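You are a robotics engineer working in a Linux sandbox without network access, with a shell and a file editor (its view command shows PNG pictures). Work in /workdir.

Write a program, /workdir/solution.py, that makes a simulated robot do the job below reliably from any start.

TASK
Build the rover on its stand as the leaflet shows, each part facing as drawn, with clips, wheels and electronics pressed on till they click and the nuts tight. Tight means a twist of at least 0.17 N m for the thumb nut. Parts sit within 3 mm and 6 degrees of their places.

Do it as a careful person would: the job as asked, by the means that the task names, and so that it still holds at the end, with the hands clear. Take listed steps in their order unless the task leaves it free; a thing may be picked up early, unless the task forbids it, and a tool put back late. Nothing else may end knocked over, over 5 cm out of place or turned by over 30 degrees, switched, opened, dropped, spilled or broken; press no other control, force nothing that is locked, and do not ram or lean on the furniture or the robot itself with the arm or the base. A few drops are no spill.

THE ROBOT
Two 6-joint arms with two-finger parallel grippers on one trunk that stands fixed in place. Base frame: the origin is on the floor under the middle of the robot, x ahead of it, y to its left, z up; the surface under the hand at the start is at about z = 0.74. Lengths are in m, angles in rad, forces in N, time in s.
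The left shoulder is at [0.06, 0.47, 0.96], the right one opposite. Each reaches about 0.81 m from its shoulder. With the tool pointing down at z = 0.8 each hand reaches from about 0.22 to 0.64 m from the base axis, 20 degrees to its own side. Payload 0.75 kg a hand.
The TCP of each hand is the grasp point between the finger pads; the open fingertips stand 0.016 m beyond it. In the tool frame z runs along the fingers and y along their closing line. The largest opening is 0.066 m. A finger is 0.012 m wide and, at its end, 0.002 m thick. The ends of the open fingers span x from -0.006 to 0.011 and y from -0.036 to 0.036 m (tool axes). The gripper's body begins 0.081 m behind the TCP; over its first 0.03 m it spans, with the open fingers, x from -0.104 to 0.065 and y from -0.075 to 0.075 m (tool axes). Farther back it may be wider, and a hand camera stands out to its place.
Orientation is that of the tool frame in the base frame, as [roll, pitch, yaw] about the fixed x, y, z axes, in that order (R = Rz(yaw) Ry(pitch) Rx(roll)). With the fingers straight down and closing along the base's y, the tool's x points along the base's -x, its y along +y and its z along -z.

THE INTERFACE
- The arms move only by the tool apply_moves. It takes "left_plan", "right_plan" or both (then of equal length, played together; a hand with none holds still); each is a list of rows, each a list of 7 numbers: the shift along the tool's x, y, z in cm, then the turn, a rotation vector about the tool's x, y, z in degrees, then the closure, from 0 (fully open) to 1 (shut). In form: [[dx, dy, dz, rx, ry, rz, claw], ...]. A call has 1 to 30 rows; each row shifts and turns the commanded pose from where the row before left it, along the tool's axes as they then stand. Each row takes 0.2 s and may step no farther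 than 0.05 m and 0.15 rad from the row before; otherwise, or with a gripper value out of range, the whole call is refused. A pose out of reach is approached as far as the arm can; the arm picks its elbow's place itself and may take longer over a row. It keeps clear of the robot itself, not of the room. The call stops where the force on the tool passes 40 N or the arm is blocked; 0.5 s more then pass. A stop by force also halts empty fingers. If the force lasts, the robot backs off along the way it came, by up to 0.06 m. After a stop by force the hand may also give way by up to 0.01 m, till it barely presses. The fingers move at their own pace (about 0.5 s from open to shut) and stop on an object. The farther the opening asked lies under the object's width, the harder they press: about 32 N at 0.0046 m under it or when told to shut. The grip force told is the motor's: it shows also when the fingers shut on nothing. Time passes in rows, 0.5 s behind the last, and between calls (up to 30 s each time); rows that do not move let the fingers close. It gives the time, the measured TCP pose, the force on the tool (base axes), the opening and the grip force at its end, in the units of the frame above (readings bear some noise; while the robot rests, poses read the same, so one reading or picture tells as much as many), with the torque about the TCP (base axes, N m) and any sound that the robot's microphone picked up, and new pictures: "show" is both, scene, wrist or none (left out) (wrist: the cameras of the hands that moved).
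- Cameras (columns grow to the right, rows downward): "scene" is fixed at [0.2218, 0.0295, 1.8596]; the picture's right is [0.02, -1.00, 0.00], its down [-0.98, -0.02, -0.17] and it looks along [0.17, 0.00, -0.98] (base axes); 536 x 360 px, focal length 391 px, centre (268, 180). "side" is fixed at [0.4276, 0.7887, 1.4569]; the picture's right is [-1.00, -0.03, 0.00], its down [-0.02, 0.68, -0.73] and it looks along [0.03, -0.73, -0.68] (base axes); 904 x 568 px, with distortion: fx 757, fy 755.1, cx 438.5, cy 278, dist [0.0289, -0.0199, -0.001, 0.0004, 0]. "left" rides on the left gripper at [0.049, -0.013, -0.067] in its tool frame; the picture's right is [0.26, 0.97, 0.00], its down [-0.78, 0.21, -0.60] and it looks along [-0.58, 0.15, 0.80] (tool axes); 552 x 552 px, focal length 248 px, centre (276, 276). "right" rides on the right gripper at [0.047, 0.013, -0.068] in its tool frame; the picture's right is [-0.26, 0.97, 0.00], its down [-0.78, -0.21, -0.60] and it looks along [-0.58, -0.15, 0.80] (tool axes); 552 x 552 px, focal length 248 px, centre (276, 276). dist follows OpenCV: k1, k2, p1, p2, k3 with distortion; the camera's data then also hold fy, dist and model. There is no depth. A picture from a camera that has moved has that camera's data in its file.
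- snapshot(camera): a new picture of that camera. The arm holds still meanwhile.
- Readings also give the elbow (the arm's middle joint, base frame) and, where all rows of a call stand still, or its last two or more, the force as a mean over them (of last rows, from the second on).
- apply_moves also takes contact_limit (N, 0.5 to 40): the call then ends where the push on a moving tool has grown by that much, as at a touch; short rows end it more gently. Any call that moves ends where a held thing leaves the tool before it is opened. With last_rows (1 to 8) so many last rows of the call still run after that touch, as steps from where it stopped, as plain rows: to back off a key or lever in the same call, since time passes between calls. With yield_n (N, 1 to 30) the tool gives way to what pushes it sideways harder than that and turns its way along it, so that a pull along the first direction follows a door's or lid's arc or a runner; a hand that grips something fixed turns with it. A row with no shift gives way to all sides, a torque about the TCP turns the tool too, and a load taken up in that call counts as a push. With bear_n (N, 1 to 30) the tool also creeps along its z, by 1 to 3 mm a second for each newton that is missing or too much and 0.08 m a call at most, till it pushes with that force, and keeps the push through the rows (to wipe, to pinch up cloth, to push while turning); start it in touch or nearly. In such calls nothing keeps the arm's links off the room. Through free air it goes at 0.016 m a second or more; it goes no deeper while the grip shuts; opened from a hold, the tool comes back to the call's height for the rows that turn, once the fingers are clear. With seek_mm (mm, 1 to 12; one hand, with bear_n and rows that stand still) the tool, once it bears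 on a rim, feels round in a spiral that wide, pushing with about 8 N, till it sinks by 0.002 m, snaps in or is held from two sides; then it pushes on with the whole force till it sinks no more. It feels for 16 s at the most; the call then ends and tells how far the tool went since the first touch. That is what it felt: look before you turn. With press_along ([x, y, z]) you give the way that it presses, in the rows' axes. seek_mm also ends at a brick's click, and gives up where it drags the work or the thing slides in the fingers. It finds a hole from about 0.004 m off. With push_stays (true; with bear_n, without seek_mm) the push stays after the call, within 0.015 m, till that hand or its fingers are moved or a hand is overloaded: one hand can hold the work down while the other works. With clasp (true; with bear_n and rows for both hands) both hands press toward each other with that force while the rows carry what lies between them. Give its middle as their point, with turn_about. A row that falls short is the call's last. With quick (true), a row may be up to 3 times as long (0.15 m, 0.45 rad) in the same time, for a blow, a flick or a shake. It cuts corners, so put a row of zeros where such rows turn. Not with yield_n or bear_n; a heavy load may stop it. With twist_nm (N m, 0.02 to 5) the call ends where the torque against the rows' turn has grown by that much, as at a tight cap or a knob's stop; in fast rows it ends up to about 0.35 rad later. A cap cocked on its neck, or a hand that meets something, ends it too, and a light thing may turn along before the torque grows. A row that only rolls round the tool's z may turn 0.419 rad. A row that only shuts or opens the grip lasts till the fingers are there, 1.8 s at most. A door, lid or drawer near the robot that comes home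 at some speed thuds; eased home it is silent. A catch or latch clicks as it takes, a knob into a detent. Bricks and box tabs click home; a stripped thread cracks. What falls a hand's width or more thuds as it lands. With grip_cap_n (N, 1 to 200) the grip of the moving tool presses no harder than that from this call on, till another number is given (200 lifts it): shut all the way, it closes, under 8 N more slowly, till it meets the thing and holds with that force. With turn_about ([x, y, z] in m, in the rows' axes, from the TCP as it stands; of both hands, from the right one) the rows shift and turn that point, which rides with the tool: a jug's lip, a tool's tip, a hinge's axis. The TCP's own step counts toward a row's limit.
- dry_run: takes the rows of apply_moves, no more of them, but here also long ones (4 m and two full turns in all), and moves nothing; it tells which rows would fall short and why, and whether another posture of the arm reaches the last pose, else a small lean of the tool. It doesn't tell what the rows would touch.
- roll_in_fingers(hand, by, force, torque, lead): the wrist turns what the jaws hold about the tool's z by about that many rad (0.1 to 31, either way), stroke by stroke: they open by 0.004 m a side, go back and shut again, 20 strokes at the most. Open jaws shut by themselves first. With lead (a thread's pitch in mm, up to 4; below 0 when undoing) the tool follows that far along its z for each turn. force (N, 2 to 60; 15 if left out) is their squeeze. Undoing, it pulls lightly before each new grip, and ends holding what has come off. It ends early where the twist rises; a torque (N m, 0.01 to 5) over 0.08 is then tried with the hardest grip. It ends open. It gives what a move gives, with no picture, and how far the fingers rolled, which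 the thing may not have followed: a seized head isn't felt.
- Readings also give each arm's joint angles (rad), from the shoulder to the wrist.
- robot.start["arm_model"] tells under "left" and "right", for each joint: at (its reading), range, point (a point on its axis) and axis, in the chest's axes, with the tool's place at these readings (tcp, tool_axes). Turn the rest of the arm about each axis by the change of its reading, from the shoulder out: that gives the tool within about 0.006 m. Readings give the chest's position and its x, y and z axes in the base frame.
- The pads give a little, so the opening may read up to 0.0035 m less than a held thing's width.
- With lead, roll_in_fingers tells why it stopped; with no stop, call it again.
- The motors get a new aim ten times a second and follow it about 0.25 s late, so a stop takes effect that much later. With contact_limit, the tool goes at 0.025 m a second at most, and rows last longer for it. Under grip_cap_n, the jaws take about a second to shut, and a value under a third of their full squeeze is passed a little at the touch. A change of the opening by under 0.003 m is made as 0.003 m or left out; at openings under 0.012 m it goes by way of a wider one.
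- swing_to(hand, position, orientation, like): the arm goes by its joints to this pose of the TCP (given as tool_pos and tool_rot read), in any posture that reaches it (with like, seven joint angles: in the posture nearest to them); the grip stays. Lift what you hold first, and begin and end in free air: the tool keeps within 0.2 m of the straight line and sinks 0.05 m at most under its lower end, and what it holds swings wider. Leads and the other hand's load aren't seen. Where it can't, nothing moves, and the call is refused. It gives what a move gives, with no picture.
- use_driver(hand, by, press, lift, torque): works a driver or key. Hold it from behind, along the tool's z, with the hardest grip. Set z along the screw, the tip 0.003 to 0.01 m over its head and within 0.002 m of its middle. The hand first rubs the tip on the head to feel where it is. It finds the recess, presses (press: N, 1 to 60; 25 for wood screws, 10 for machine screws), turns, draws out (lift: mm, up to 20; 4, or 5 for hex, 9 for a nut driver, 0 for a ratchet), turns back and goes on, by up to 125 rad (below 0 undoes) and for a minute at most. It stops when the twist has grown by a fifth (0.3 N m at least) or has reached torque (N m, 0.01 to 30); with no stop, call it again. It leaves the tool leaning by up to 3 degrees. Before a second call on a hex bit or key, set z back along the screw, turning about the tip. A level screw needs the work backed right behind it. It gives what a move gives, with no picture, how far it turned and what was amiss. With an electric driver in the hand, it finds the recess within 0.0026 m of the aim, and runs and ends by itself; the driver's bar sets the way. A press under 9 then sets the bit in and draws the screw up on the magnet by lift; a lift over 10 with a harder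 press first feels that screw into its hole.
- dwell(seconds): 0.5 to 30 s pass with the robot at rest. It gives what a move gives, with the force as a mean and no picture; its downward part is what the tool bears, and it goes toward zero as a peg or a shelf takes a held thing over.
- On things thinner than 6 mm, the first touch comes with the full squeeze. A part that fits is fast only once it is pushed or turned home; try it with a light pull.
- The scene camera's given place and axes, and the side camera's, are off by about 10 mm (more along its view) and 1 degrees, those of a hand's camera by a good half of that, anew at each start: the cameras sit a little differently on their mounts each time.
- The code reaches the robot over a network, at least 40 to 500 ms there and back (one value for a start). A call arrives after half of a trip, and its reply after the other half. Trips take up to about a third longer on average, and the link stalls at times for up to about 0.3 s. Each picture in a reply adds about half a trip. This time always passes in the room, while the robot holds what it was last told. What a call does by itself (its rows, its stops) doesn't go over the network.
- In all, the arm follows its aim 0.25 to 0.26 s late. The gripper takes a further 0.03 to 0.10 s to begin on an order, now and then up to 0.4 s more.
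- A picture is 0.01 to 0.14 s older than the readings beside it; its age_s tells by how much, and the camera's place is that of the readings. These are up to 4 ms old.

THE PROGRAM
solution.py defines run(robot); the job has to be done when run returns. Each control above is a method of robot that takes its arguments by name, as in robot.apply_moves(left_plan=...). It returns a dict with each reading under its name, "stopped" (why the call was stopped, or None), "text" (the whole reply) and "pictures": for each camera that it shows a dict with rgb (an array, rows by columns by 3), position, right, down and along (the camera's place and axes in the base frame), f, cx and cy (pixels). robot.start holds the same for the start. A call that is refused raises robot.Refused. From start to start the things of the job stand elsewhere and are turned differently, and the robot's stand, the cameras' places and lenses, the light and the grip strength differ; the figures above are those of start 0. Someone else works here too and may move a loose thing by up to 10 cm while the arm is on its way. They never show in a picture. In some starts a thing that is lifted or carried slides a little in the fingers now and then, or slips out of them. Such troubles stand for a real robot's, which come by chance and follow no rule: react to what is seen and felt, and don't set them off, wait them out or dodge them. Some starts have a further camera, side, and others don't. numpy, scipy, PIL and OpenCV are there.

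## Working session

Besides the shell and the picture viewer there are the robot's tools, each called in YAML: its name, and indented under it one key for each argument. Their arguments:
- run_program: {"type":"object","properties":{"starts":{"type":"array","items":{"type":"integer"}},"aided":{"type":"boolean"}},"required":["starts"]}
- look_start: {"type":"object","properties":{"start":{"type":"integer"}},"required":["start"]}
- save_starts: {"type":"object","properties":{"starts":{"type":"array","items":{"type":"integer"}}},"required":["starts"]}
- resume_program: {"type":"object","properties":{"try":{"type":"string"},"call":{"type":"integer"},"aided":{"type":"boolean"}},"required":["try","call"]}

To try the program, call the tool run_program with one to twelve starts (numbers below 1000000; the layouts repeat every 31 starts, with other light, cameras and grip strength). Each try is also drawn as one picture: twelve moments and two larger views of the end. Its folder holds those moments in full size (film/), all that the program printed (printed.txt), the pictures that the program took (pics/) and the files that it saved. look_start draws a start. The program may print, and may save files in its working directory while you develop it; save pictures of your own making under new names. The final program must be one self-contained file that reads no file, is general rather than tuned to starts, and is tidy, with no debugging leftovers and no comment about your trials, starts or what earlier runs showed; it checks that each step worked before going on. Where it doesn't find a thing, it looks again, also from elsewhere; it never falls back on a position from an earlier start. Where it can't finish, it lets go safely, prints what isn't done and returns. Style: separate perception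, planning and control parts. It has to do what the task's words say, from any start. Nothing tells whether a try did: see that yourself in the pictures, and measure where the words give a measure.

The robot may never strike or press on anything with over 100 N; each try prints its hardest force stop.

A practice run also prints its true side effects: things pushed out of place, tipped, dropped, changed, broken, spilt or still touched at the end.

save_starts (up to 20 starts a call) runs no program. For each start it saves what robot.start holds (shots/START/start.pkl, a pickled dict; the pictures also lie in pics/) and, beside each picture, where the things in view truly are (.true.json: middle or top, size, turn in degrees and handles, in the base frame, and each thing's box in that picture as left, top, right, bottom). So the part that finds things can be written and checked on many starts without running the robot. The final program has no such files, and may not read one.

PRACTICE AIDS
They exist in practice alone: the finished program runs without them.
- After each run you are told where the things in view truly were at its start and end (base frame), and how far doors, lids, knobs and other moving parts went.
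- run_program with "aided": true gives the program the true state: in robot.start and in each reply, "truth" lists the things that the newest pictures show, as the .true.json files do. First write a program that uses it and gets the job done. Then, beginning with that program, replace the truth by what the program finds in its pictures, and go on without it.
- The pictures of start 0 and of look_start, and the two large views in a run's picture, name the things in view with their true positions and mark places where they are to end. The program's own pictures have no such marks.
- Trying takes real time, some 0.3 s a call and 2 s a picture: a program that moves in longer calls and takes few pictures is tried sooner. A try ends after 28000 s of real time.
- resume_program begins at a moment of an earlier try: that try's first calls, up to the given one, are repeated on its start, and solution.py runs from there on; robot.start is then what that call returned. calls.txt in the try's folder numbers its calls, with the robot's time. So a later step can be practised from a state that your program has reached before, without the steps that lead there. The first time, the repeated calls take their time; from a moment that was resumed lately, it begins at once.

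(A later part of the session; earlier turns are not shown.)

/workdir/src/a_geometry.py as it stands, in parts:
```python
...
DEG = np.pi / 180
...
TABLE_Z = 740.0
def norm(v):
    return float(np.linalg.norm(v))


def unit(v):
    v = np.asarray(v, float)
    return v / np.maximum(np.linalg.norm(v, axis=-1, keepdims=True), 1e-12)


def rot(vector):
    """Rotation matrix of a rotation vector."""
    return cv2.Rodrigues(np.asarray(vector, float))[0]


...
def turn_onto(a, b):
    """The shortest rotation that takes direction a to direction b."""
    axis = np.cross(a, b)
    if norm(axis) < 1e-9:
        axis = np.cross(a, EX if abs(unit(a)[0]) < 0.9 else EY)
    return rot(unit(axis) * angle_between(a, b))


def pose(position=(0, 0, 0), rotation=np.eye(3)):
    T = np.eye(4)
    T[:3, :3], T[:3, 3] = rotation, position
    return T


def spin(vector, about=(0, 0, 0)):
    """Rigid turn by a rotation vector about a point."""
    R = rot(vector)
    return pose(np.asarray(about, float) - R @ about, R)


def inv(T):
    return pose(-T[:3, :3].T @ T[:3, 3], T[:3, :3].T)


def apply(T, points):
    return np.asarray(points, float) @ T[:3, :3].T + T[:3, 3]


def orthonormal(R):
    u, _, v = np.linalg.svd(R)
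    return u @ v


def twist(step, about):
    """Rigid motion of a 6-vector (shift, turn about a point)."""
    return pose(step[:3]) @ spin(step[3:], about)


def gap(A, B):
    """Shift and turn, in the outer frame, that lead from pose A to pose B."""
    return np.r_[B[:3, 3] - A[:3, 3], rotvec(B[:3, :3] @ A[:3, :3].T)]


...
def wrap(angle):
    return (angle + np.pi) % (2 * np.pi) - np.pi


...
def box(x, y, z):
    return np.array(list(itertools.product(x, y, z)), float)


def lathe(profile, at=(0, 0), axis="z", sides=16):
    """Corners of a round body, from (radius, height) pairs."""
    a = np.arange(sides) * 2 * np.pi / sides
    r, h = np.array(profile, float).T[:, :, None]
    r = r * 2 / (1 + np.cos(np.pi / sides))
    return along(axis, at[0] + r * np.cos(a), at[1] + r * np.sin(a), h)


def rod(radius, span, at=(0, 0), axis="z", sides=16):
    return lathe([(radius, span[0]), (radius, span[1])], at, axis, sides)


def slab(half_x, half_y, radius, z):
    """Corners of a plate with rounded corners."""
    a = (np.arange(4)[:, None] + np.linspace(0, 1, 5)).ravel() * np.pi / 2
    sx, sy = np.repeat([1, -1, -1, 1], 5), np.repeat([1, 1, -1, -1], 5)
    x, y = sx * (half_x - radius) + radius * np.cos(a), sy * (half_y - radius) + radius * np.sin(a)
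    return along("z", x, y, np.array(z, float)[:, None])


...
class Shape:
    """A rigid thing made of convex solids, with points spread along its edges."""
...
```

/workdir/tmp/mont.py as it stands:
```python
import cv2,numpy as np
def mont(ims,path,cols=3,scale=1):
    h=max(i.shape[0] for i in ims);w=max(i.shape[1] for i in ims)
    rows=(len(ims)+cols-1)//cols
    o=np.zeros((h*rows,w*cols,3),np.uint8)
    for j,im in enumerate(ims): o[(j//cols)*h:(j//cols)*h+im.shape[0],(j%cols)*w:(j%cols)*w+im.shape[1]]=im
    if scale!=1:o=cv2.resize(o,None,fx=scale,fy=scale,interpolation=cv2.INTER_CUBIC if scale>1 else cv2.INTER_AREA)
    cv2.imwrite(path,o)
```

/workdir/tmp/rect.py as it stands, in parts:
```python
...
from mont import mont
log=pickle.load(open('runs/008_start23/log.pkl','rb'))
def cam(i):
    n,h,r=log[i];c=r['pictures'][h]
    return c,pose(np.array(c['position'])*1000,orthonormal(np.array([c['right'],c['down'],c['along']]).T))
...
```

View /workdir/tmp/a.png

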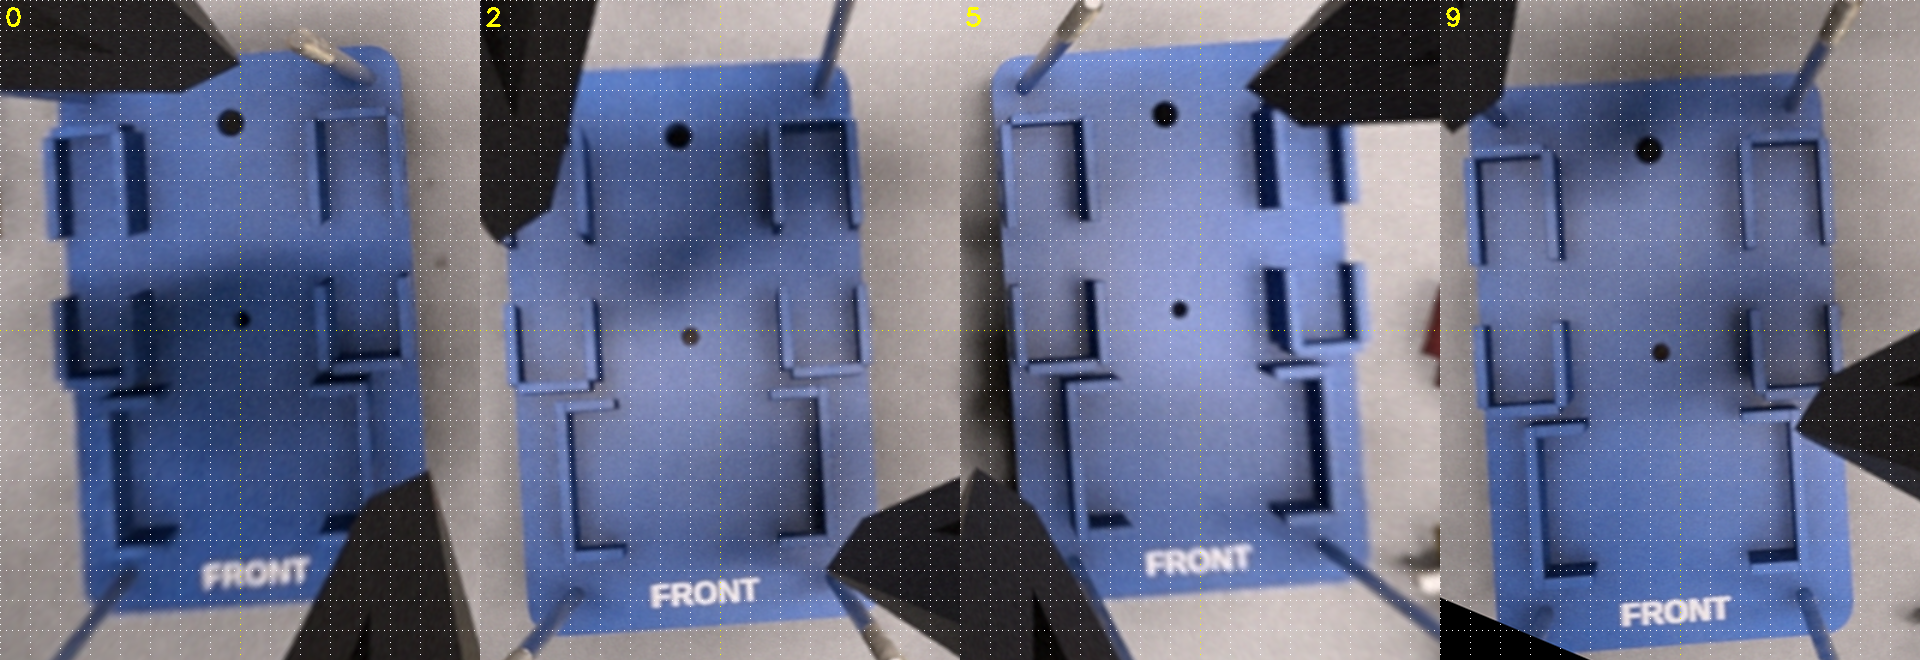

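```bash
cd /workdir; cat > src/c_vision.py <<'E'
# ======================================================================================
# Perception: pictures, and models fitted to them
# ======================================================================================

MATERIALS = ["blue", "green", "red", "yellow", "brass", "wood", "orange", "black", "white", "metal", "hole", "other"]
MATERIAL = {name: number for number, name in enumerate(MATERIALS)}
UNKNOWN = MATERIAL["other"]
# hue and its spread in degrees, and the saturations between which the colour becomes certain
HUES = {"blue": (222, 16, 0.06, 0.22), "green": (142, 22, 0.05, 0.18), "red": (0, 10, 0.12, 0.3),
        "yellow": (50, 7, 0.12, 0.4), "brass": (43, 8, 0.08, 0.25), "wood": (31, 7, 0.1, 0.25),
        "orange": (22, 8, 0.3, 0.5)}


def ramp(value, low, high):
    return np.clip((value - low) / (high - low), 0, 1)


def likeness(colours):
    """How much colours (the bare table being 1, 1, 1) look like each material."""
    r, g, b = np.moveaxis(colours, -1, 0)
    x, y, level = r - (g + b) / 2, (g - b) * 0.866, colours.max(-1)
    hue, saturation = np.arctan2(y, x), np.hypot(x, y) / (level + 0.15)
    grey = 1 - ramp(saturation, 0.12, 0.25)
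    table = {name: np.exp(-0.5 * (wrap(hue - centre * DEG) / (spread * DEG)) ** 2) * ramp(saturation, low, high)
             for name, (centre, spread, low, high) in HUES.items()}
    table["black"] = grey * (1 - ramp(level, 0.4, 0.7))
    table["white"] = grey * ramp(level, 0.55, 1.05)
    table["metal"] = grey * ramp(level, 0.1, 0.3)
    table["hole"] = table["other"] = np.ones_like(level)
    return np.stack([table[name] for name in MATERIALS], -1).astype(np.float32)


class Frame:
    """A pose that a fit may adjust."""

    def __init__(self, T):
        self.T = np.array(T, float)


class Picture(Frame):
    """A camera's picture; T is the camera's pose (x right, y down, z along)."""

    def __init__(self, data):
        super().__init__(pose(np.array(data["position"]) * 1000,
                              orthonormal(np.array([data["right"], data["down"], data["along"]]).T)))
        self.f, self.centre = float(data["f"]), np.array([data["cx"], data["cy"]]) - 0.5
        rgb = np.ascontiguousarray(data["rgb"])
        if data.get("dist") is not None:
            lens = np.array([[self.f, 0, self.centre[0]], [0, data.get("fy", self.f), self.centre[1]], [0, 0, 1]])
            plain = lens.copy()
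            plain[1, 1] = self.f
            rgb = cv2.undistort(rgb, lens, np.array(data["dist"], float), None, plain)
        self.rgb, self.size = rgb, np.array(rgb.shape[1::-1])
        self.hidden = np.zeros(rgb.shape[:2], np.uint8)
        self.colour = cv2.GaussianBlur(rgb.astype(np.float32), (0, 0), 0.6)
        self.colour /= self.table_colour()

    def table_colour(self):
        v, u = np.mgrid[4:self.size[1]:8, 4:self.size[0]:8]
        uv = np.c_[u.ravel(), v.ravel()]
        colours, spot = self.colour[uv[:, 1], uv[:, 0]] + 1, self.on_level(uv, TABLE_Z)
        usable = (np.ptp(colours, axis=1) < 0.3 * colours.max(1)) & (colours.mean(1) > 70)
        central = usable & (np.abs(spot[:, 0] - 480) < 260) & (np.abs(spot[:, 1]) < 600)
        colours = colours[central if central.sum() > 150 else usable]
        if len(colours) < 20:
            return np.full(3, 170, np.float32)
        level = colours.mean(1)
        return (np.median(colours / level[:, None], axis=0) * np.percentile(level, 65)).astype(np.float32)

    def project(self, points):
        local = apply(inv(self.T), points)
        return local[..., :2] / np.maximum(local[..., 2:], 1e-3) * self.f + self.centre

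    def rays(self, uv):
        flat = (np.asarray(uv, float) - self.centre) / self.f
        return unit(np.concatenate([flat, np.ones_like(flat[..., :1])], -1)) @ self.T[:3, :3].T

    def on_level(self, uv, z):
        rays = self.rays(uv)
        return self.T[:3, 3] + rays * ((z - self.T[2, 3]) / np.minimum(rays[..., 2], -1e-3))[..., None]

    def shows(self, uv, margin=2):
        inside = ((uv > margin) & (uv < self.size - 1 - margin)).all(-1)
        u, v = np.moveaxis(np.clip(np.rint(uv), 0, self.size - 1).astype(int), -1, 0)
        return inside & (self.hidden[v, u] == 0)

    def sample(self, uv):
        return cv2.remap(self.colour, uv.astype(np.float32), None, cv2.INTER_LINEAR, borderMode=cv2.BORDER_REPLICATE)


class Thing(Frame):
    """A shape at a pose."""

    def __init__(self, shape, T):
        super().__init__(T)
        self.shape = shape


def cast(things, origin, rays):
    """First hits of unit rays: distance, thing, solid, material and normal."""
    distance, normal = np.full(len(rays), np.inf), np.zeros((len(rays), 3))
    which, solid, material = np.full(len(rays), -1), np.full(len(rays), -1), np.full(len(rays), UNKNOWN)
    for number, thing in enumerate(things):
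        to = apply(thing.T, thing.shape.centre) - origin
        ahead = rays @ to
        index = np.flatnonzero(to @ to - thing.shape.radius ** 2 < ahead * np.abs(ahead))
        if len(index):
            d, owner, n = thing.shape.cast(apply(inv(thing.T), origin), rays[index] @ thing.T[:3, :3])
            hit = d < distance[index]
            index, owner = index[hit], owner[hit]
            distance[index], which[index], solid[index] = d[hit], number, owner
            material[index] = np.array([MATERIAL[s.material] for s in thing.shape.solids])[owner]
            normal[index] = n[hit] @ thing.T[:3, :3].T
    return distance, which, solid, material, normal


class Outline:
    """The edges of one thing that a picture should show, and where they are found in it."""

    def __init__(self, picture, thing, others=(), most=900):
        self.picture, self.thing = picture, thing
        shape, eye = thing.shape, picture.T[:3, 3]
        to_eye = apply(inv(thing.T), eye) - shape.points
        front1, front2 = (shape.n1 * to_eye).sum(1) > 0, (shape.n2 * to_eye).sum(1) > 0
        index = np.flatnonzero((front1 != front2) | (front1 & shape.sharp))
        points = apply(thing.T, shape.points[index])
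        index = index[picture.shows(picture.project(points)) & ((points - eye) @ picture.T[:3, 2] > 15)]
        thinning = max(1.0, len(index) / (2 * most))
        index = index[np.arange(0, len(index), thinning).astype(int)]
        points = apply(thing.T, shape.points[index])
        uv = picture.project(points)
        tangent = picture.project(points + shape.tangents[index] @ thing.T[:3, :3].T) - uv
        length = np.linalg.norm(tangent, axis=1) * shape.length[index] * thinning
        normal = unit(tangent[:, ::-1] * [1, -1])
        hits = cast([thing] + [o for o in others if o is not thing], eye,
                    picture.rays(np.vstack([uv + 0.6 * normal, uv - 0.6 * normal])))
        distance, which, solid, material, facing = (h.reshape(2, len(index), *h.shape[1:]) for h in hits)
        depth = np.linalg.norm(points - eye, axis=1)
        own = (which == 0) & (solid == shape.owner[index])
        slack = 0.7 + 2.5 * depth / picture.f
        seen = own.any(0) & (distance > depth - slack).all(0) & (length > 0.2)
        same = (material[0] == material[1]) & ((facing[0] * facing[1]).sum(1) > 0.85)
        step = np.ptp(np.minimum(distance, 1e4), axis=0) > 2 * slack
        keep = seen & (~same | step)
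        faint = np.where(same, 0.3, np.where(material[0] == material[1], 0.6, 1.0))
        faint = faint * np.where((np.abs(points[:, 2] - TABLE_Z) < 2.5) & (material == UNKNOWN).any(0), 0.4, 1)
        self.index, self.normal, self.material = index[keep], normal[keep], material[:, keep]
        self.weight = (np.minimum(length, 4) / 3 * faint)[keep]
        self.found, self.strength = np.zeros((keep.sum(), 1, 2)), np.zeros((keep.sum(), 1))

    def points(self):
        return apply(self.thing.T, self.thing.shape.points[self.index])

    def search(self, reach):
        """Collects the likely places of each edge point within reach pixels across it."""
        if not len(self.index):
            return
        uv, normal = self.picture.project(self.points()), self.normal
        offsets = np.arange(-reach - 2.5, reach + 2.6, 0.5)
        line = uv[:, None] + offsets[:, None] * normal[:, None]
        aside = (normal[:, ::-1] * [1, -1])[:, None]
        colours = sum(self.picture.sample(line + k * aside) for k in (-1, 0, 1)) / 3
        change = colours[:, 2:] - colours[:, :-2]
        tint = change - change.mean(-1, keepdims=True)
        slope = np.sqrt((change ** 2).mean(-1) + 3 * (tint ** 2).mean(-1))
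        before, here, after = slope[:, 2:-4], slope[:, 3:-3], slope[:, 4:-2]
        peak = (here > before) & (here >= after) & self.picture.shows(line[:, 4:-4], 1)
        best = np.argsort(-here * peak, axis=1)[:, :2 + int(reach / 2)]
        row = np.arange(len(uv))[:, None]
        before, here, after = before[row, best], here[row, best], after[row, best]
        place = offsets[best + 4] + 0.25 * np.clip((before - after) / np.minimum(before - 2 * here + after, -1e-6), -1, 1)
        plus, minus = colours[row, best + 7], colours[row, best + 1]
        floor = 0.012 + 0.03 * (plus + minus).mean(-1) / 2
        self.strength = peak[row, best] * here ** 2 / (here ** 2 + floor ** 2) * self.agreement(plus, minus)
        self.found = uv[:, None] + place[..., None] * normal[:, None]

    def agreement(self, plus, minus):
        """How well the colours on both sides of an edge suit the materials expected there."""
        row, (a, b) = np.arange(len(plus)), self.material
        on_plus, on_minus = likeness(plus), likeness(minus)
        darker = (minus.mean(-1) - plus.mean(-1)) / (minus.mean(-1) + plus.mean(-1) + 0.1)
        tone = np.array([{"black": -2, "hole": -1, "white": 1}.get(name, 0) for name in MATERIALS])
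        votes = np.sign(tone[b] - tone[a])[:, None] * np.clip(darker * 8, -1, 1) * 0.7
        for material, sign in ((a, 1), (b, -1)):
            coloured = (material < len(HUES))[:, None]
            votes = votes + coloured * sign * 2 * (on_plus[row, :, material] - on_minus[row, :, material])
        present = np.where((a == b)[:, None], np.maximum(on_plus[row, :, a], on_minus[row, :, a]),
                           on_plus[row, :, a] * 0.5 + on_minus[row, :, b] * 0.5)
        expected = np.where((a == b) | ((tone[a] == tone[b]) & (np.minimum(a, b) >= len(HUES))), 0.7, 0.3)
        return np.clip(expected[:, None] + votes, 0.03, 1) * (0.2 + 0.8 * ramp(present, 0.1, 0.7))

    def misses(self, spread):
        """Each point's distance to its likeliest place in the picture, and the trust in that place."""
        miss = ((self.found - self.picture.project(self.points())[:, None]) * self.normal[:, None]).sum(-1)
        trust = self.strength * np.exp(-0.5 * (miss / spread) ** 2)
        row, best = np.arange(len(miss)), trust.argmax(1)
        return miss[row, best], trust[row, best]

    def pull(self):
        """Pixels across the edge for each mm that its point moves."""
        local = apply(inv(self.picture.T), self.points())
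        inward = -(self.normal * local[:, :2]).sum(1) / local[:, 2]
        return (np.c_[self.normal, inward] * self.picture.f / local[:, 2:]) @ self.picture.T[:3, :3].T

    def quality(self):
        """The share of the expected edges that the picture bears out."""
        return float(self.weight @ self.misses(0.9)[1] / (self.weight.sum() + 1))


class Tie:
    """What is known of a frame's pose beforehand: relative to another frame, or to the base."""

    def __init__(self, frame, shift, turn, to=None, axes=None):
        self.frame, self.to = frame, to or Frame(np.eye(4))
        self.relative = inv(self.to.T) @ frame.T
        axes = np.eye(3) if axes is None else axes
        self.weights = np.kron(np.eye(2), axes.T) / np.r_[np.broadcast_to(shift, 3), np.broadcast_to(turn, 3)][:, None]


class Fit:
    """Adjusts frames so that the edges of things fall on their edges in pictures."""

    def __init__(self, sights, ties, others=()):
        self.sights, self.ties = sights, ties
        self.frames = list({id(t.frame): t.frame for t in ties}.values())
        self.slot = {id(f): slice(6 * k, 6 * k + 6) for k, f in enumerate(self.frames)}
        self.others = list({id(t): t for t in [*others, *(thing for _, thing in sights)]}.values())
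        self.outlines, self.information = [], np.eye(6 * len(self.frames))

    def run(self, reach=6, most=900):
        while True:
            self.outlines = [Outline(picture, thing, self.others, most) for picture, thing in self.sights]
            for outline in self.outlines:
                outline.search(max(reach, 2))
            for share in (0.6, 0.5, 0.4, 0.3):
                self.step(max(reach * share, 0.6))
            if reach <= 2:
                return self
            reach = max(reach * 0.5, 2)

    def rows(self, outline, spread):
        miss, trust = outline.misses(spread)
        pull, points = outline.pull(), outline.points()
        rows = np.zeros((len(miss), 6 * len(self.frames)))
        for frame, sign in ((outline.thing, 1), (outline.picture, -1)):
            if id(frame) in self.slot:
                rows[:, self.slot[id(frame)]] = sign * np.c_[pull, np.cross(points - frame.T[:3, 3], pull)]
        weight = np.sqrt(trust * outline.weight) / (1.3 * spread)
        return rows * weight[:, None], miss * weight

    def tie_rows(self, tie):
        rows = np.zeros((6, 6 * len(self.frames)))
        rows[:, self.slot[id(tie.frame)]] = np.eye(6)
        if id(tie.to) in self.slot:
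            lever = -np.eye(6)
            lever[:3, 3:] = -np.cross(np.eye(3), tie.frame.T[:3, 3] - tie.to.T[:3, 3]).T
            rows[:, self.slot[id(tie.to)]] = lever
        return tie.weights @ rows, tie.weights @ gap(tie.frame.T, tie.to.T @ tie.relative)

    def step(self, spread):
        blocks = [self.rows(o, spread) for o in self.outlines if len(o.index)] + [self.tie_rows(t) for t in self.ties]
        self.information = sum(a.T @ a for a, _ in blocks)
        change = np.linalg.solve(self.information, sum(a.T @ b for a, b in blocks))
        for frame in self.frames:
            frame.T = twist(change[self.slot[id(frame)]], frame.T[:3, 3]) @ frame.T

    def quality(self, thing):
        """The share of a thing's expected edges that was found, and their length in pixels."""
        outlines = [o for o in self.outlines if o.thing is thing]
        lengths = np.array([3 * o.weight.sum() for o in outlines])
        return float(lengths @ [o.quality() for o in outlines] / (lengths.sum() + 1e-6)), float(lengths.sum())
E
cat > dev/models0.py <<'E'
from a_geometry import *
from types import SimpleNamespace as NS
def chassis(p):
    s=[(slab(52.5,83.5,p.r,(-p.t,0)),'blue'),(rod(p.h1,(0,.05),(0,p.h1y)),'hole'),(rod(p.h2,(0,.05),(0,p.h2y)),'hole')]
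    for k in (-1,1):
        for x,y in ((p.fx,p.fy),(p.rx,p.ry)):
            s+=[(rod(p.pr,(0,p.pz),(k*x,y),sides=12),'blue'),(lathe([(p.pr2,p.pz),(p.pr2,p.pz2),(p.pr3,p.pz3)],(k*x,y),sides=12),'metal')]
        X=lambda a,b:(k*a,k*b)
        s+=[(box(X(p.bx,p.bx+p.w),(p.by0-p.w,p.by1+p.w),(0,p.bh)),'blue'),(box(X(p.bx2,p.bx),(p.by0-p.w,p.by0),(0,p.bh)),'blue'),(box(X(p.bx2,p.bx),(p.by1,p.by1+p.w),(0,p.bh)),'blue')]
        for y in ((p.my0-p.w2,p.my1),(p.my2,p.my3+p.w2)):
            s+=[(box(X(p.mx0-p.w2,p.mx0),y,(0,p.mh)),'blue'),(box(X(p.mx1,p.mx1+p.w2),y,(0,p.mh)),'blue')]
        s+=[(box(X(p.mx0,p.mx1),(p.my0-p.w2,p.my0),(0,p.mh)),'blue'),(box(X(p.mx0,p.mx1),(p.my3,p.my3+p.w2),(0,p.mh)),'blue')]
    return s
P={}
P['chassis']=dict(r=8,t=4,h1=3,h1y=-4,h2=4.2,h2y=57,fx=37,fy=-76,rx=45,ry=72,pr=2.5,pz=48,pr2=2.5,pz2=62,pr3=1.7,pz3=65,bx=36,w=2,by0=-62,by1=-22,bh=7,bx2=24,my0=-16,my1=8,my2=28,my3=58,w2=2,mx0=28,mx1=49,mh=8)
E
cat > dev/shapefit.py <<'E'
import sys,pickle,json,os,time
sys.path[:0]=['src','tmp','dev']
from models0 import *
import models0
exec(open('src/c_vision.py').read())
from mont import mont
np.set_printoptions(precision=2,suppress=True,linewidth=200)
log=pickle.load(open('runs/008_start23/log.pkl','rb'))
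MASK={}
for h in ('left','right'):
    st=np.array([r['pictures'][h]['rgb'].max(-1) for n,hh,r in log if hh==h])
    MASK[h]=cv2.dilate((np.percentile(st,70,axis=0)<90).astype('u1'),np.ones((7,7)))
def pic(i):
    n,h,r=log[i];p=Picture(r['pictures'][h]);p.hidden=MASK[h];p.T0=p.T.copy();p.i=i;p.hand=h;return p
def overlay(p,outs,sc=2,size=None,pad=25):
    uv=np.vstack([p.project(o.points()) for o in outs]+[np.zeros((0,2))])
    if not len(uv): uv=np.array([[200,200],[300,300.]])
    c=(uv.min(0)+uv.max(0))/2;half=np.ptp(uv,axis=0).max()/2+pad
    if size: sc=size/(2*half)
    M=np.array([[sc,0,-(c[0]-half)*sc],[0,sc,-(c[1]-half)*sc]])
    im=cv2.warpAffine(p.rgb[...,::-1].copy(),M,(int(2*half*sc+.5),)*2,flags=cv2.INTER_CUBIC)
    for o in outs:
        if not len(o.index):continue
        t=o.misses(0.9)[1]
        for q,tt in zip(p.project(o.points())@M[:,:2].T+M[:,2],t):
            cv2.circle(im,tuple((q*16).astype(int)),10,(0,255,0) if tt>0.3 else (0,0,255),-1,cv2.LINE_AA,4)
    cv2.putText(im,'%s %s'%(getattr(p,'i',''),' '.join('%.2f'%o.quality() for o in outs[:4])),(5,20),0,0.6,(0,255,255),2)
    return im
def coarse(p,th,rng=36,yaws=(0,),scales=(0,)):
    """turn camera so that the outline matches best"""
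    best=None;T0=p.T.copy();c=apply(th.T,th.shape.centre)
    gx=cv2.Sobel(p.colour,-1,1,0)/8;gy=cv2.Sobel(p.colour,-1,0,1)/8
    ch=[]
    for a in np.arange(8)*np.pi/8:
        g=np.sqrt(((gx*np.cos(a)+gy*np.sin(a))**2).mean(-1));g2=np.sqrt(((gx*np.sin(a)-gy*np.cos(a))**2).mean(-1))
        e=np.maximum(g-g2,0);e=e/(e+0.03)*(p.hidden==0);ch.append(cv2.GaussianBlur(e.astype('f4'),(0,0),1.5))
    ch=np.pad(np.array(ch),((0,0),(rng+2,)*2,(rng+2,)*2))
    for yw in yaws:
      for s in scales:
        p.T=pose([0,0,s])@spin([0,0,yw*DEG],c)@T0
        o=Outline(p,th,most=200);uv=np.rint(p.project(o.points())).astype(int)
        k=np.rint(np.arctan2(o.normal[:,1],o.normal[:,0])/np.pi*8).astype(int)%8
        S=sum(w*ch[kk,v+2:v+2*rng+3,u+2:u+2*rng+3] for (u,v),kk,w in zip(uv,k,o.weight))/(o.weight.sum()+1)
        if np.ndim(S)==0: continue
        v,u=np.unravel_index(S.argmax(),S.shape)
        if best is None or S.max()>best[0]:
            c0=p.project(c);a=p.rays(c0);b=p.rays(c0+[u-rng,v-rng])
            best=(S.max(),pose(p.T[:3,3],turn_onto(b,a)@p.T[:3,:3]))
    p.T=best[1];return best[0]
def build(name,par): return getattr(models0,name)(NS(**par))
def shapefit(name,par,T,pics,fixed=(),reaches=(4,3,2,2,2),prior=3.0,spacing=1.5,camsig=(15,5*DEG),extra=()):
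    names=[k for k in par if k not in fixed];p0=dict(par)
    for reach in reaches:
        sh=Shape(build(name,par),spacing);th=Thing(sh,T)
        D=[]
        for k in names:
            q=dict(par);q[k]+=1e-3
            dV=(np.vstack([c for c,m in build(name,q)])-sh.corners)/1e-3
            D.append((dV[sh.ends[:,0]]*(1-sh.share)+dV[sh.ends[:,1]]*sh.share)@T[:3,:3].T)
        D=np.array(D);n=len(names)
        outs=[Outline(p,th,extra,most=1500) for p in pics]
        for o in outs:o.search(reach)
        for sp in (0.6,0.45,0.3):
            H=np.eye(n)/prior**2;b=np.array([p0[k]-par[k] for k in names])/prior**2;back=[]
            for p,o in zip(pics,outs):
                Tc=p.T;p.T=p.T0;tie=Tie(p,*camsig);p.T=Tc
                F=Fit([(p,th)],[tie]);s=max(0.6,sp*reach)
                A,r=F.rows(o,s);A2,r2=F.tie_rows(tie)
                m,t=o.misses(s);w=np.sqrt(t*o.weight)/(1.3*s)
                B=np.einsum('kni,ni->nk',D[:,o.index],o.pull())*w[:,None]
                Hi=np.linalg.inv(A.T@A+A2.T@A2);g=A.T@r+A2.T@r2;AB=A.T@B
                H+=B.T@B-AB.T@Hi@AB;b+=B.T@r-AB.T@Hi@g;back.append((Hi,g,AB))
            d=np.linalg.solve(H,b)
            for p,(Hi,g,AB) in zip(pics,back): p.T=twist(Hi@(g-AB@d),p.T[:3,3])@p.T
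            for k,x in zip(names,d):par[k]+=x
            sh.points=sh.points+np.einsum('kni,k->ni',D,d)@T[:3,:3]
    sd=np.sqrt(np.diag(np.linalg.inv(H)))
    print(name,' '.join(f'{k}={par[k]:.2f}'+(f'(~{s:.1f})' if s>0.15 else '') for k,s in zip(names,sd)))
    print('quality',np.array([o.quality() for o in outs]))
    return th,outs
def campose(p,th,reach=8,sig=(15,5*DEG)):
    Tc=p.T;p.T=p.T0;tie=Tie(p,*sig);p.T=Tc
    return Fit([(p,th)],[tie]).run(reach)
def save(name,par,T,pics):
    pickle.dump((par,T,{p.i:p.T for p in pics}),open(f'dev/fit_{name}.pkl','wb'))
E
cat > tmp/f1.py <<'E'
exec(open('dev/shapefit.py').read())
par=dict(P['chassis']);T=pose([357,157,761],rot([0,0,-92*DEG]))
th=Thing(Shape(build('chassis',par),2),T)
pics=[pic(i) for i in range(21)]
t=time.time()
for p in pics:
    coarse(p,th,yaws=(-4,0,4),scales=(-15,-8,0));campose(p,th,10)
print(time.time()-t)
th,outs=shapefit('chassis',par,T,pics,reaches=(6,5,4,4,3,3,2,2))
save('chassis',par,T,pics)
mont([overlay(pics[i],[outs[i]],size=600) for i in (1,3,5,9,12,15)],'tmp/a.png',3)
for p in pics: print(p.i,gap(p.T0,p.T)/[1,1,1,DEG,DEG,DEG])
E
python3 tmp/f1.py
```

```text
3.9648733139038086
chassis r=9.42 t=0.74 h1=2.28 h1y=2.52 h2=3.91 h2y=62.49 fx=37.94 fy=-71.40 rx=42.89 ry=73.39 pr=2.19 pz=45.76 pr2=2.46 pz2=60.90 pr3=1.52 pz3=62.28 bx=35.68 w=2.70 by0=-57.17 by1=-17.70 bh=8.52 bx2=22.30 my0=-11.76 my1=13.65 my2=31.32 my3=61.31 w2=2.56 mx0=28.79 mx1=49.16 mh=7.07
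quality [0.59 0.65 0.63 0.67 0.48 0.6  0.64 0.62 0.65 0.63 0.65 0.56 0.57 0.61 0.61 0.67 0.66 0.67 0.48 0.63 0.61]
0 [-13.11   4.08 -11.09   0.23  -0.71  -3.63]
1 [  1.36   8.18 -11.48  -0.14  -1.22  -3.89]
2 [  5.15  -3.42 -16.41  -1.26  -0.48  -3.5 ]
3 [  8.38  -6.18 -11.69  -0.48  -1.34  -3.87]
4 [10.09 -7.52 -5.7   0.01 -1.99 -3.83]
5 [ -4.34 -15.38 -10.8   -0.33  -0.87  -3.85]
6 [-15.77  -3.79 -10.52  -0.05  -0.74  -3.78]
7 [-13.87   3.51 -10.35   0.07  -0.88  -3.68]
8 [  1.02   8.15 -11.26  -0.04  -1.24  -3.77]
9 [  4.96  -2.7  -16.6   -1.31  -0.53  -3.46]
10 [  8.78  -5.44 -11.68  -0.4   -1.32  -3.79]
11 [10.22 -6.95 -5.47  0.28 -1.99 -3.83]
12 [ -3.39 -15.99 -11.11  -0.26  -0.9   -3.87]
13 [-15.63  -4.69  -9.65  -0.18  -0.87  -3.72]
14 [-12.74   5.23 -10.38  -0.04  -0.81  -3.78]
15 [  2.34   7.92 -11.34  -0.24  -1.21  -3.94]
16 [  4.79  -3.61 -16.35  -1.47  -0.61  -3.59]
17 [  8.38  -6.98 -11.41  -0.71  -1.19  -3.97]
18 [ 9.11 -8.45 -4.72 -0.12 -1.86 -3.77]
19 [ -5.46 -14.6  -10.95  -0.56  -0.88  -3.85]
20 [-15.49  -2.38  -9.84  -0.19  -0.68  -3.79]
```

View /workdir/tmp/a.png

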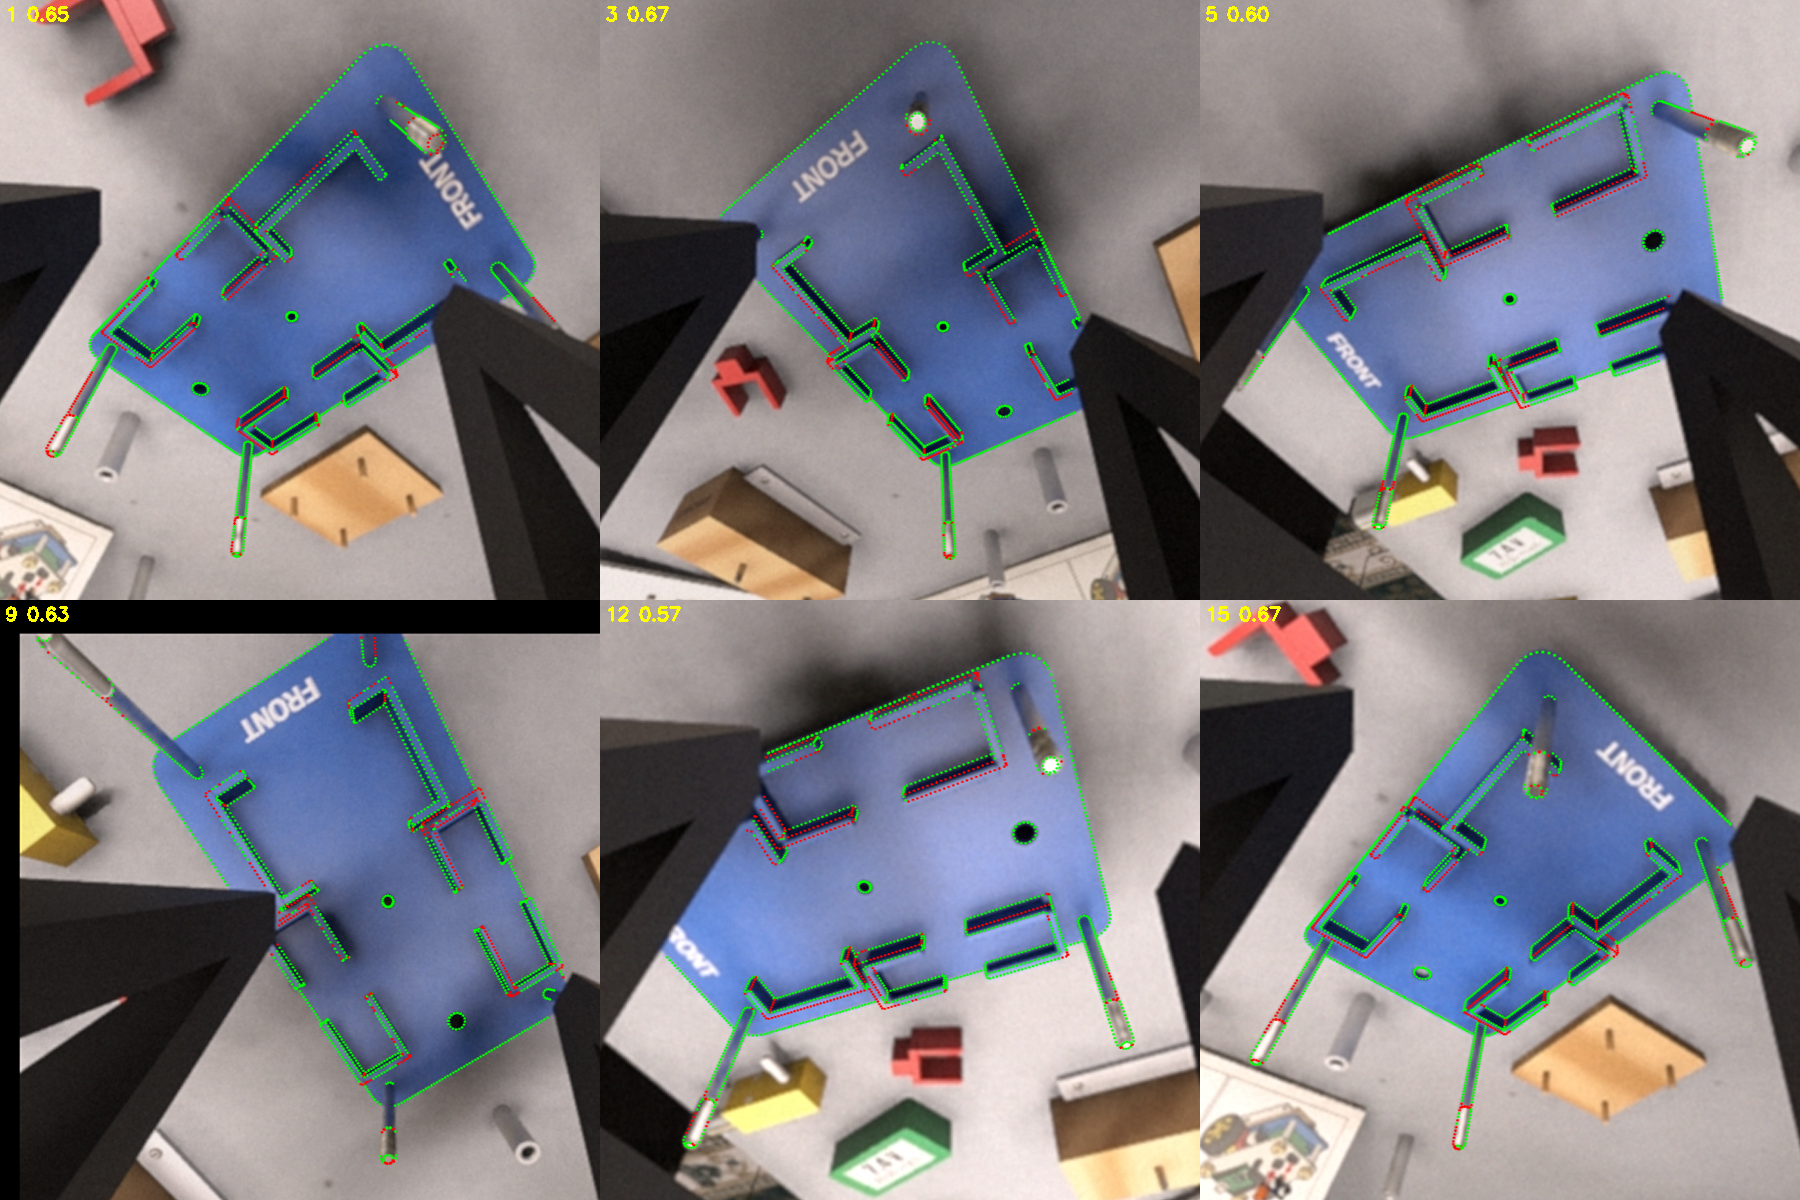

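```bash
cd /workdir; cat > dev/models0.py <<'E'
from a_geometry import *
from types import SimpleNamespace as NS
def wall(x,y,h,c,cz,side):
    """box with a chamfer on top at side = (axis, index)"""
    top=[list(x),list(y)];a,i=side;top[a][i]+=np.sign(top[a][1-i]-top[a][i])*c
    return np.vstack([box(x,y,(0,h-cz)),box(*top,(h,))])
def chassis(p):
    s=[(slab(52.5,83.5,p.r,(-p.t,0)),'blue'),(rod(p.h1,(0,.05),(0,p.h1y)),'hole'),(rod(p.h2,(0,.05),(0,p.h2y)),'hole')]
    for k in (-1,1):
        for x,y in ((p.fx,p.fy),(p.rx,p.ry)):
            s+=[(rod(p.pr,(0,p.pz),(k*x,y),sides=12),'blue'),(lathe([(p.pr2,p.pz),(p.pr2,p.pz2),(p.pr3,p.pz3)],(k*x,y),sides=12),'metal')]
        X=lambda a,b:(k*a,k*b)
        c=(p.c,p.cz)
        s+=[(wall(X(p.bx,p.bx+p.w),(p.by0-p.w,p.by1+p.w),p.bh,*c,(0,0)),'blue'),(wall(X(p.bx2,p.bx+p.c),(p.by0-p.w,p.by0),p.bh,*c,(1,1)),'blue'),(wall(X(p.bx2,p.bx+p.c),(p.by1,p.by1+p.w),p.bh,*c,(1,0)),'blue')]
        for y in ((p.my0-p.w2,p.my1),(p.my2,p.my3+p.w2)):
            s+=[(wall(X(p.mx0-p.w2,p.mx0),y,p.mh,*c,(0,1)),'blue'),(wall(X(p.mx1,p.mx1+p.w2),y,p.mh,*c,(0,0)),'blue')]
        s+=[(wall(X(p.mx0-p.c,p.mx1+p.c),(p.my0-p.w2,p.my0),p.mh,*c,(1,1)),'blue'),(wall(X(p.mx0-p.c,p.mx1+p.c),(p.my3,p.my3+p.w2),p.mh,*c,(1,0)),'blue')]
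    return s
P={}
P['chassis']=dict(r=9.4,t=4,h1=2.3,h1y=2.5,h2=3.9,h2y=62.5,fx=38,fy=-71.4,rx=43,ry=73.4,pr=2.2,pz=45.8,pr2=2.46,pz2=60.9,pr3=1.5,pz3=62.3,bx=35.7,w=2.7,by0=-57,by1=-17.7,bh=8.5,bx2=22.3,my0=-10,my1=13.6,my2=31.3,my3=60.5,w2=2.5,mx0=29.5,mx1=49.2,mh=8,c=1.2,cz=2)
def deck(p):
    s=[(slab(52.5,83.5,p.r,(-p.t,0)),'white')]
    for k in (-1,1):
        for x,y in ((p.fx,p.fy),(p.rx,p.ry)): s+=[(rod(p.hr,(0,.05),(k*x,y)),'hole')]
        for x,y in ((p.sx0,p.sy0),(p.sx1,p.sy1)): s+=[(rod(p.sr,(0,p.sh),(k*x,y),sides=12),'metal'),(lathe([(p.pr,p.sh),(p.pr,p.ph-1.5),(p.pr*.5,p.ph)],(k*x,y),sides=12),'metal')]
        s+=[(box((k*p.hx0,k*p.hx1),(p.hy0,p.hy1),(0,p.hz0)),'black')]
    s+=[(box((-p.hx1,p.hx1),(p.hy0,p.hy1),(p.hz0,p.hz1)),'black')]
    s+=[(rod(p.br,(0,p.bz),(0,p.by)),'black'),(rod(p.br2,(p.bz,p.bz+.05),(0,p.by)),'hole'),(box((-p.ux,p.ux),(p.uy-p.uw,p.uy+p.uw),(0,p.uz)),'black'),(box((-p.ux2,p.ux2),(p.uy-p.uw2,p.uy+p.uw2),(p.uz,p.uz+.05)),'hole')]
    return s
P['deck']=dict(r=9.4,t=4,fx=38,fy=-71.4,rx=43,ry=73.4,hr=3,sx0=18,sy0=12,sx1=21,sy1=70,sr=3,sh=6,pr=1.3,ph=12,hx0=15,hx1=21,hy0=-14,hy1=-6,hz0=20,hz1=28,br=8,br2=4.5,bz=8,by=-35,ux=11,uy=-68,uw=5,uz=8,ux2=7,uw2=2)
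def stand(p):
    s=[(box((-p.w,p.w),(p.y0,p.y1),(0,p.h)),'wood'),(box((-p.w2,p.w2),(p.y2,p.y3),(0,p.t)),'white')]
    s+=[(lathe([(r,p.h),(r,p.h+z-p.c),(r-p.cr,p.h+z)],(0,y),sides=12),'metal') for r,y,z in ((p.r1,p.ya,p.z1),(p.r2,p.yb,p.z2))]
    s+=[(rod(p.sr,(p.t,p.t+1),(k*p.sx,y),sides=12),'hole') for k in (-1,1) for y in (p.sy0,p.sy1)]
    return s
P['stand']=dict(w=25,y0=-45,y1=75,h=40,w2=40,y2=-32,y3=62,t=3,r1=2,r2=3.5,ya=2.5,yb=62.5,z1=10,z2=10,c=2,cr=1,sr=3,sx=33,sy0=-22,sy1=52)
def battery(p):
    return [(slab(p.a,p.b,p.r,(0,p.h)),'green'),(box((-p.la,p.la),(-p.lb,p.lb),(p.h,p.h+.2)),'white')]
P['battery']=dict(a=35,b=19,r=5,h=20.5,la=25,lb=13)
def motor(p):
    return [(box((-p.w,p.w),(p.y0,p.y1),(-p.h,p.h)),'yellow'),(rod(p.cr,(p.y2,p.y0),axis='y'),'metal'),(rod(p.er,(p.y3,p.y2),axis='y'),'black'),
      (lathe([(p.sr,p.w),(p.sr,p.sx-p.c),(p.sr-p.sc,p.sx)],(p.sy,0),'x',12),'white')]
P['motor']=dict(w=9.5,h=11,y0=-12,y1=34.5,y2=-31,y3=-34.5,cr=9.5,er=9.5,sr=2.7,sx=26.5,c=2,sc=1,sy=23.5)
def clip(p):
    s=[(box((-p.w,p.w),(-p.d,p.d),(p.z1,p.z2)),'red'),(box((-p.tw,p.tw),(-p.td,p.td),(p.z2,p.z3)),'red')]
    for k in (-1,1): s+=[(np.vstack([box((k*p.wi,k*p.w),(-p.d,p.d),(p.zc,p.z1)),box((k*p.wc,k*p.w),(-p.d,p.d),(p.z0,))]),'red')]
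    return s
P['clip']=dict(w=13.5,d=8,z0=-18,zc=-15,z1=5,z2=8,z3=18,tw=5,td=8,wi=10,wc=12)
def wheel(p):
    s=[(lathe([(p.r-p.c,-p.w),(p.r,-p.w+p.c),(p.r,p.w-p.c),(p.r-p.c,p.w)],axis='x',sides=32),'black'),(rod(p.hr,(-p.w-.1,p.w+.1),axis='x',sides=24),'yellow'),(rod(p.br,(-p.w-.15,-p.w-.1),axis='x'),'hole'),(rod(p.cr,(p.w,p.w+p.ch),axis='x'),'yellow')]
    s+=[(rod(p.sr,(p.w+.1,p.w+.15),(p.sd*np.cos(a),p.sd*np.sin(a)),'x'),'black') for a in np.arange(6)*np.pi/3+p.sa/20]
    return s
P['wheel']=dict(r=32.5,c=1.5,w=12.5,hr=24,br=3,cr=6,ch=1,sr=5,sd=15,sa=0)
def spacer(p): return [(rod(p.r,(0,42)),'metal'),(rod(p.hr,(42,42.05)),'hole')]
P['spacer']=dict(r=6,hr=3.2)
def nut(p): return [(rod(p.r,(0,p.h),sides=24),'brass'),(rod(p.hr,(p.h,p.h+.05)),'hole')]
P['nut']=dict(r=12,h=13,hr=2.8)
def beacon(p): return [(rod(p.r,(0,p.z1)),'black'),(lathe([(p.r2,p.z1),(p.r2,p.z2),(p.r3,p.z3)]),'orange'),(lathe([(p.pr-p.pc,-p.pz),(p.pr,-p.pz+p.pc2),(p.pr,0)],sides=12),'black')]
P['beacon']=dict(r=11,z1=9,r2=10,z2=24,r3=7,z3=28,pr=4,pc=1,pc2=2,pz=8)
def board(p):
    s=[(slab(p.a,p.b,p.r,(0,p.t)),'green'),(box((-p.ux,p.ux),(p.uy0,p.uy1),(p.t,p.uz)),'white'),(box((-p.cx,p.cx),(p.cy-p.cx,p.cy+p.cx),(p.t,p.t+1.2)),'hole')]
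    for k in (-1,1):
        s+=[(box((k*p.hx0,k*p.hx1),(p.hy0,p.hy1),(p.t,p.hz)),'black')]
        s+=[(rod(p.hr,(p.t,p.t+.05),(k*x,y),sides=12),'hole') for x,y in ((p.x0,p.y0),(p.x1,p.y1))]
    s+=[(rod(p.kr,(p.t,p.kz),(x,p.ky),sides=12),'white') for x in (p.kx0,p.kx1)]+[(box((p.qx0,p.qx1),(p.qy0,p.qy1),(p.t,p.qz)),'white')]
    return s
P['board']=dict(a=26,b=34,r=4,t=1.6,ux=6,uy0=21,uy1=34,uz=12,cx=7,cy=-2,hx0=21,hx1=25,hy0=-23,hy1=21,hz=10,hr=1.8,x0=18,y0=-29,x1=21,y1=28,kr=3,kz=7,kx0=-3,kx1=-10,ky=-26,qx0=3,qx1=13,qy0=-28,qy1=-24,qz=5)
def sensor(p):
    s=[(box((-p.a,p.a),(p.y0,p.y1),(p.z0,p.z1)),'blue'),(box((-p.ca,p.ca),(p.y1,p.y1+p.ch),(p.cz0,p.cz1)),'black'),(box((-p.ha,p.ha),(-p.hy,p.hy),(0,p.z0)),'black')]
    s+=[(np.vstack([box((-p.ba,p.ba),(-p.by,p.by),(0,-p.bz+1.5)),box((-p.ba+p.bc,p.ba-p.bc),(-p.by+p.bc,p.by-p.bc),(-p.bz,))]),'brass')]
    s+=[(rod(p.er,(p.ey,p.y0),(k*p.ex,p.ez),'y'),'metal') for k in (-1,1)]
    return s
P['sensor']=dict(a=22.5,y0=-0.8,y1=0.8,z0=5,z1=25,ca=15,ch=1.2,cz0=10,cz1=20,ha=8,hy=3,ba=6,by=1.5,bz=8,bc=.7,er=8,ey=-13,ex=13,ez=15)
E
cat >> dev/shapefit.py <<'E'
from scipy.optimize import least_squares
SH={'left':np.array([60,470,960.]),'right':np.array([60,-470,960.])}
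def fk(h,q):
    R=rot([0,0,q[0]])@rot([0,q[1],0]);p=SH[h]+R@[59.6,0,300]
    R=R@rot([0,q[2],0]);p=p+R@[0,0,300]
    R=R@rot([0,0,q[3]])@rot([0,q[4],0])@rot([0,0,q[5]]);return pose(p+R@[0,0,200],R)
def toolT(r,h): return pose(np.array(r[h+'_tool_pos'])*1000,Rotation.from_euler('xyz',r[h+'_tool_rot']).as_matrix())
def qread(r,h):
    q=np.array(r[h+'_joint angles'])[[0,1,3,4,5,6]]
    return q*([-1,1,1,-1,1,-1] if h=='left' else 1)
def calcam(x,i):
    n,h,r=log[i];c=r['pictures'][h];q=qread(r,h);T=toolT(r,h)
    C=pose(np.array(c['position'])*1000,orthonormal(np.array([c['right'],c['down'],c['along']]).T))
    M=inv(T)@C
    return fk(h,q+x[:6]*DEG)@inv(fk(h,q))@T@twist(x[6:12]*[1,1,1,DEG,DEG,DEG],M[:3,3])@M
def calfit(groups,objsig=(1,1,2,.3,.3,.5)):
    def res(x):
        out=[x[:6]/2,x[6:9]/8,x[9:12]/1]
        for g,(T,cams) in enumerate(groups):
            y=x[12+6*g:18+6*g];out.append(y/objsig);W=twist(y*[1,1,1,DEG,DEG,DEG],T[:3,3])
            for i,C in cams.items(): out.append(gap(calcam(x,i),W@C)/[1,1,1,.3*DEG,.3*DEG,.3*DEG])
        return np.concatenate(out)
    s=least_squares(res,np.zeros(12+6*len(groups)),loss='soft_l1');return s.x,res(s.x)[12:].reshape(-1,6)
E
cat > tmp/f1.py <<'E'
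exec(open('dev/shapefit.py').read())
_,T,cams=pickle.load(open('dev/fit_chassis.pkl','rb'))
par=dict(P['chassis'])
pics=[pic(i) for i in range(21)]
for p in pics:p.T=cams[p.i]
th,outs=shapefit('chassis',par,T,pics,reaches=(3,2,2,2,2),fixed=['t'])
save('chassis',par,T,pics)
x,r=calfit([(T,{p.i:p.T for p in pics})],objsig=(1,1,3,.3,.3,.5));print(x,r.std(0)*[1,1,1,.3,.3,.3]);np.save('dev/cal_left.npy',x)
ims=[overlay(pics[i],[outs[i]],size=600) for i in (5,9)]
par=dict(P['deck']);T=pose([465,-215,757],rot([0,0,112*DEG]))
th=Thing(Shape(build('deck',par)[:1]+[s for s in build('deck',par) if s[1]=='hole'][:4],2),T)
pics=[pic(i) for i in range(52,59)]
for p in pics:
    coarse(p,th,yaws=(-6,-3,0,3,6),scales=(-15,-8,0,8));campose(p,th,16,(25,10*DEG))
th,outs=shapefit('deck',par,T,pics,reaches=(8,6,5,4,4,3,3,2,2),camsig=(25,10*DEG),fixed=['t'])
save('deck',par,T,pics)
mont(ims+[overlay(pics[i],[outs[i]],size=600) for i in (0,1,3,5)],'tmp/a.png',3)
for p in pics: print(p.i,gap(p.T0,p.T)/[1,1,1,DEG,DEG,DEG])
E
python3 tmp/f1.py
```

```text
chassis r=9.03 h1=2.30 h1y=2.48 h2=3.94 h2y=62.57 fx=38.03 fy=-71.63 rx=43.03 ry=73.56 pr=2.20 pz=45.57 pr2=2.47 pz2=60.72 pr3=1.54 pz3=62.15 bx=35.93 w=2.59 by0=-57.45 by1=-17.60 bh=8.54 bx2=22.31 my0=-9.50 my1=13.66 my2=31.35 my3=61.52 w2=2.41 mx0=28.77 mx1=49.35 mh=7.20 c=-0.30 cz=2.00(~3.0)
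quality [0.55 0.61 0.66 0.67 0.51 0.59 0.65 0.58 0.61 0.66 0.66 0.52 0.58 0.61 0.59 0.63 0.68 0.63 0.52 0.6  0.64]
[ -0.81   0.06   0.4    0.74  -1.2    2.35 -10.92   3.7    8.21  -0.07  -0.38   0.39   0.6   -0.46   0.57   0.17   0.07  -0.12] [0.27 0.27 0.34 0.08 0.09 0.04]
deck r=9.09 fx=37.95 fy=-71.44 rx=42.95 ry=73.47 hr=2.91 sx0=20.96 sy0=16.44 sx1=20.99 sy1=72.42 sr=3.50 sh=4.83 pr=1.48 ph=10.90(~0.2) hx0=13.99 hx1=21.85 hy0=-13.46 hy1=-3.57 hz0=18.09(~0.2) hz1=27.59 br=8.97 br2=4.26 bz=8.38(~0.2) by=-37.57 ux=10.88 uy=-69.41 uw=4.98 uz=9.82(~0.2) ux2=5.90(~0.2) uw2=1.28
quality [0.81 0.73 0.82 0.81 0.81 0.81 0.86]
52 [ -9.65 -26.69   9.31   5.91  -3.06  -3.04]
53 [-19.33 -12.28  -1.25   5.91  -2.64  -2.9 ]
54 [-9.53 -0.69  4.57  4.93 -3.64 -3.1 ]
55 [-8.79  0.81  2.46  6.48 -2.62 -2.84]
56 [-10.3    2.82  -1.3    8.26  -1.46  -1.91]
57 [ 4.63 -9.27 14.92  6.82 -3.   -3.  ]
58 [ -0.3  -25.08  14.55   6.26  -3.19  -3.09]
```

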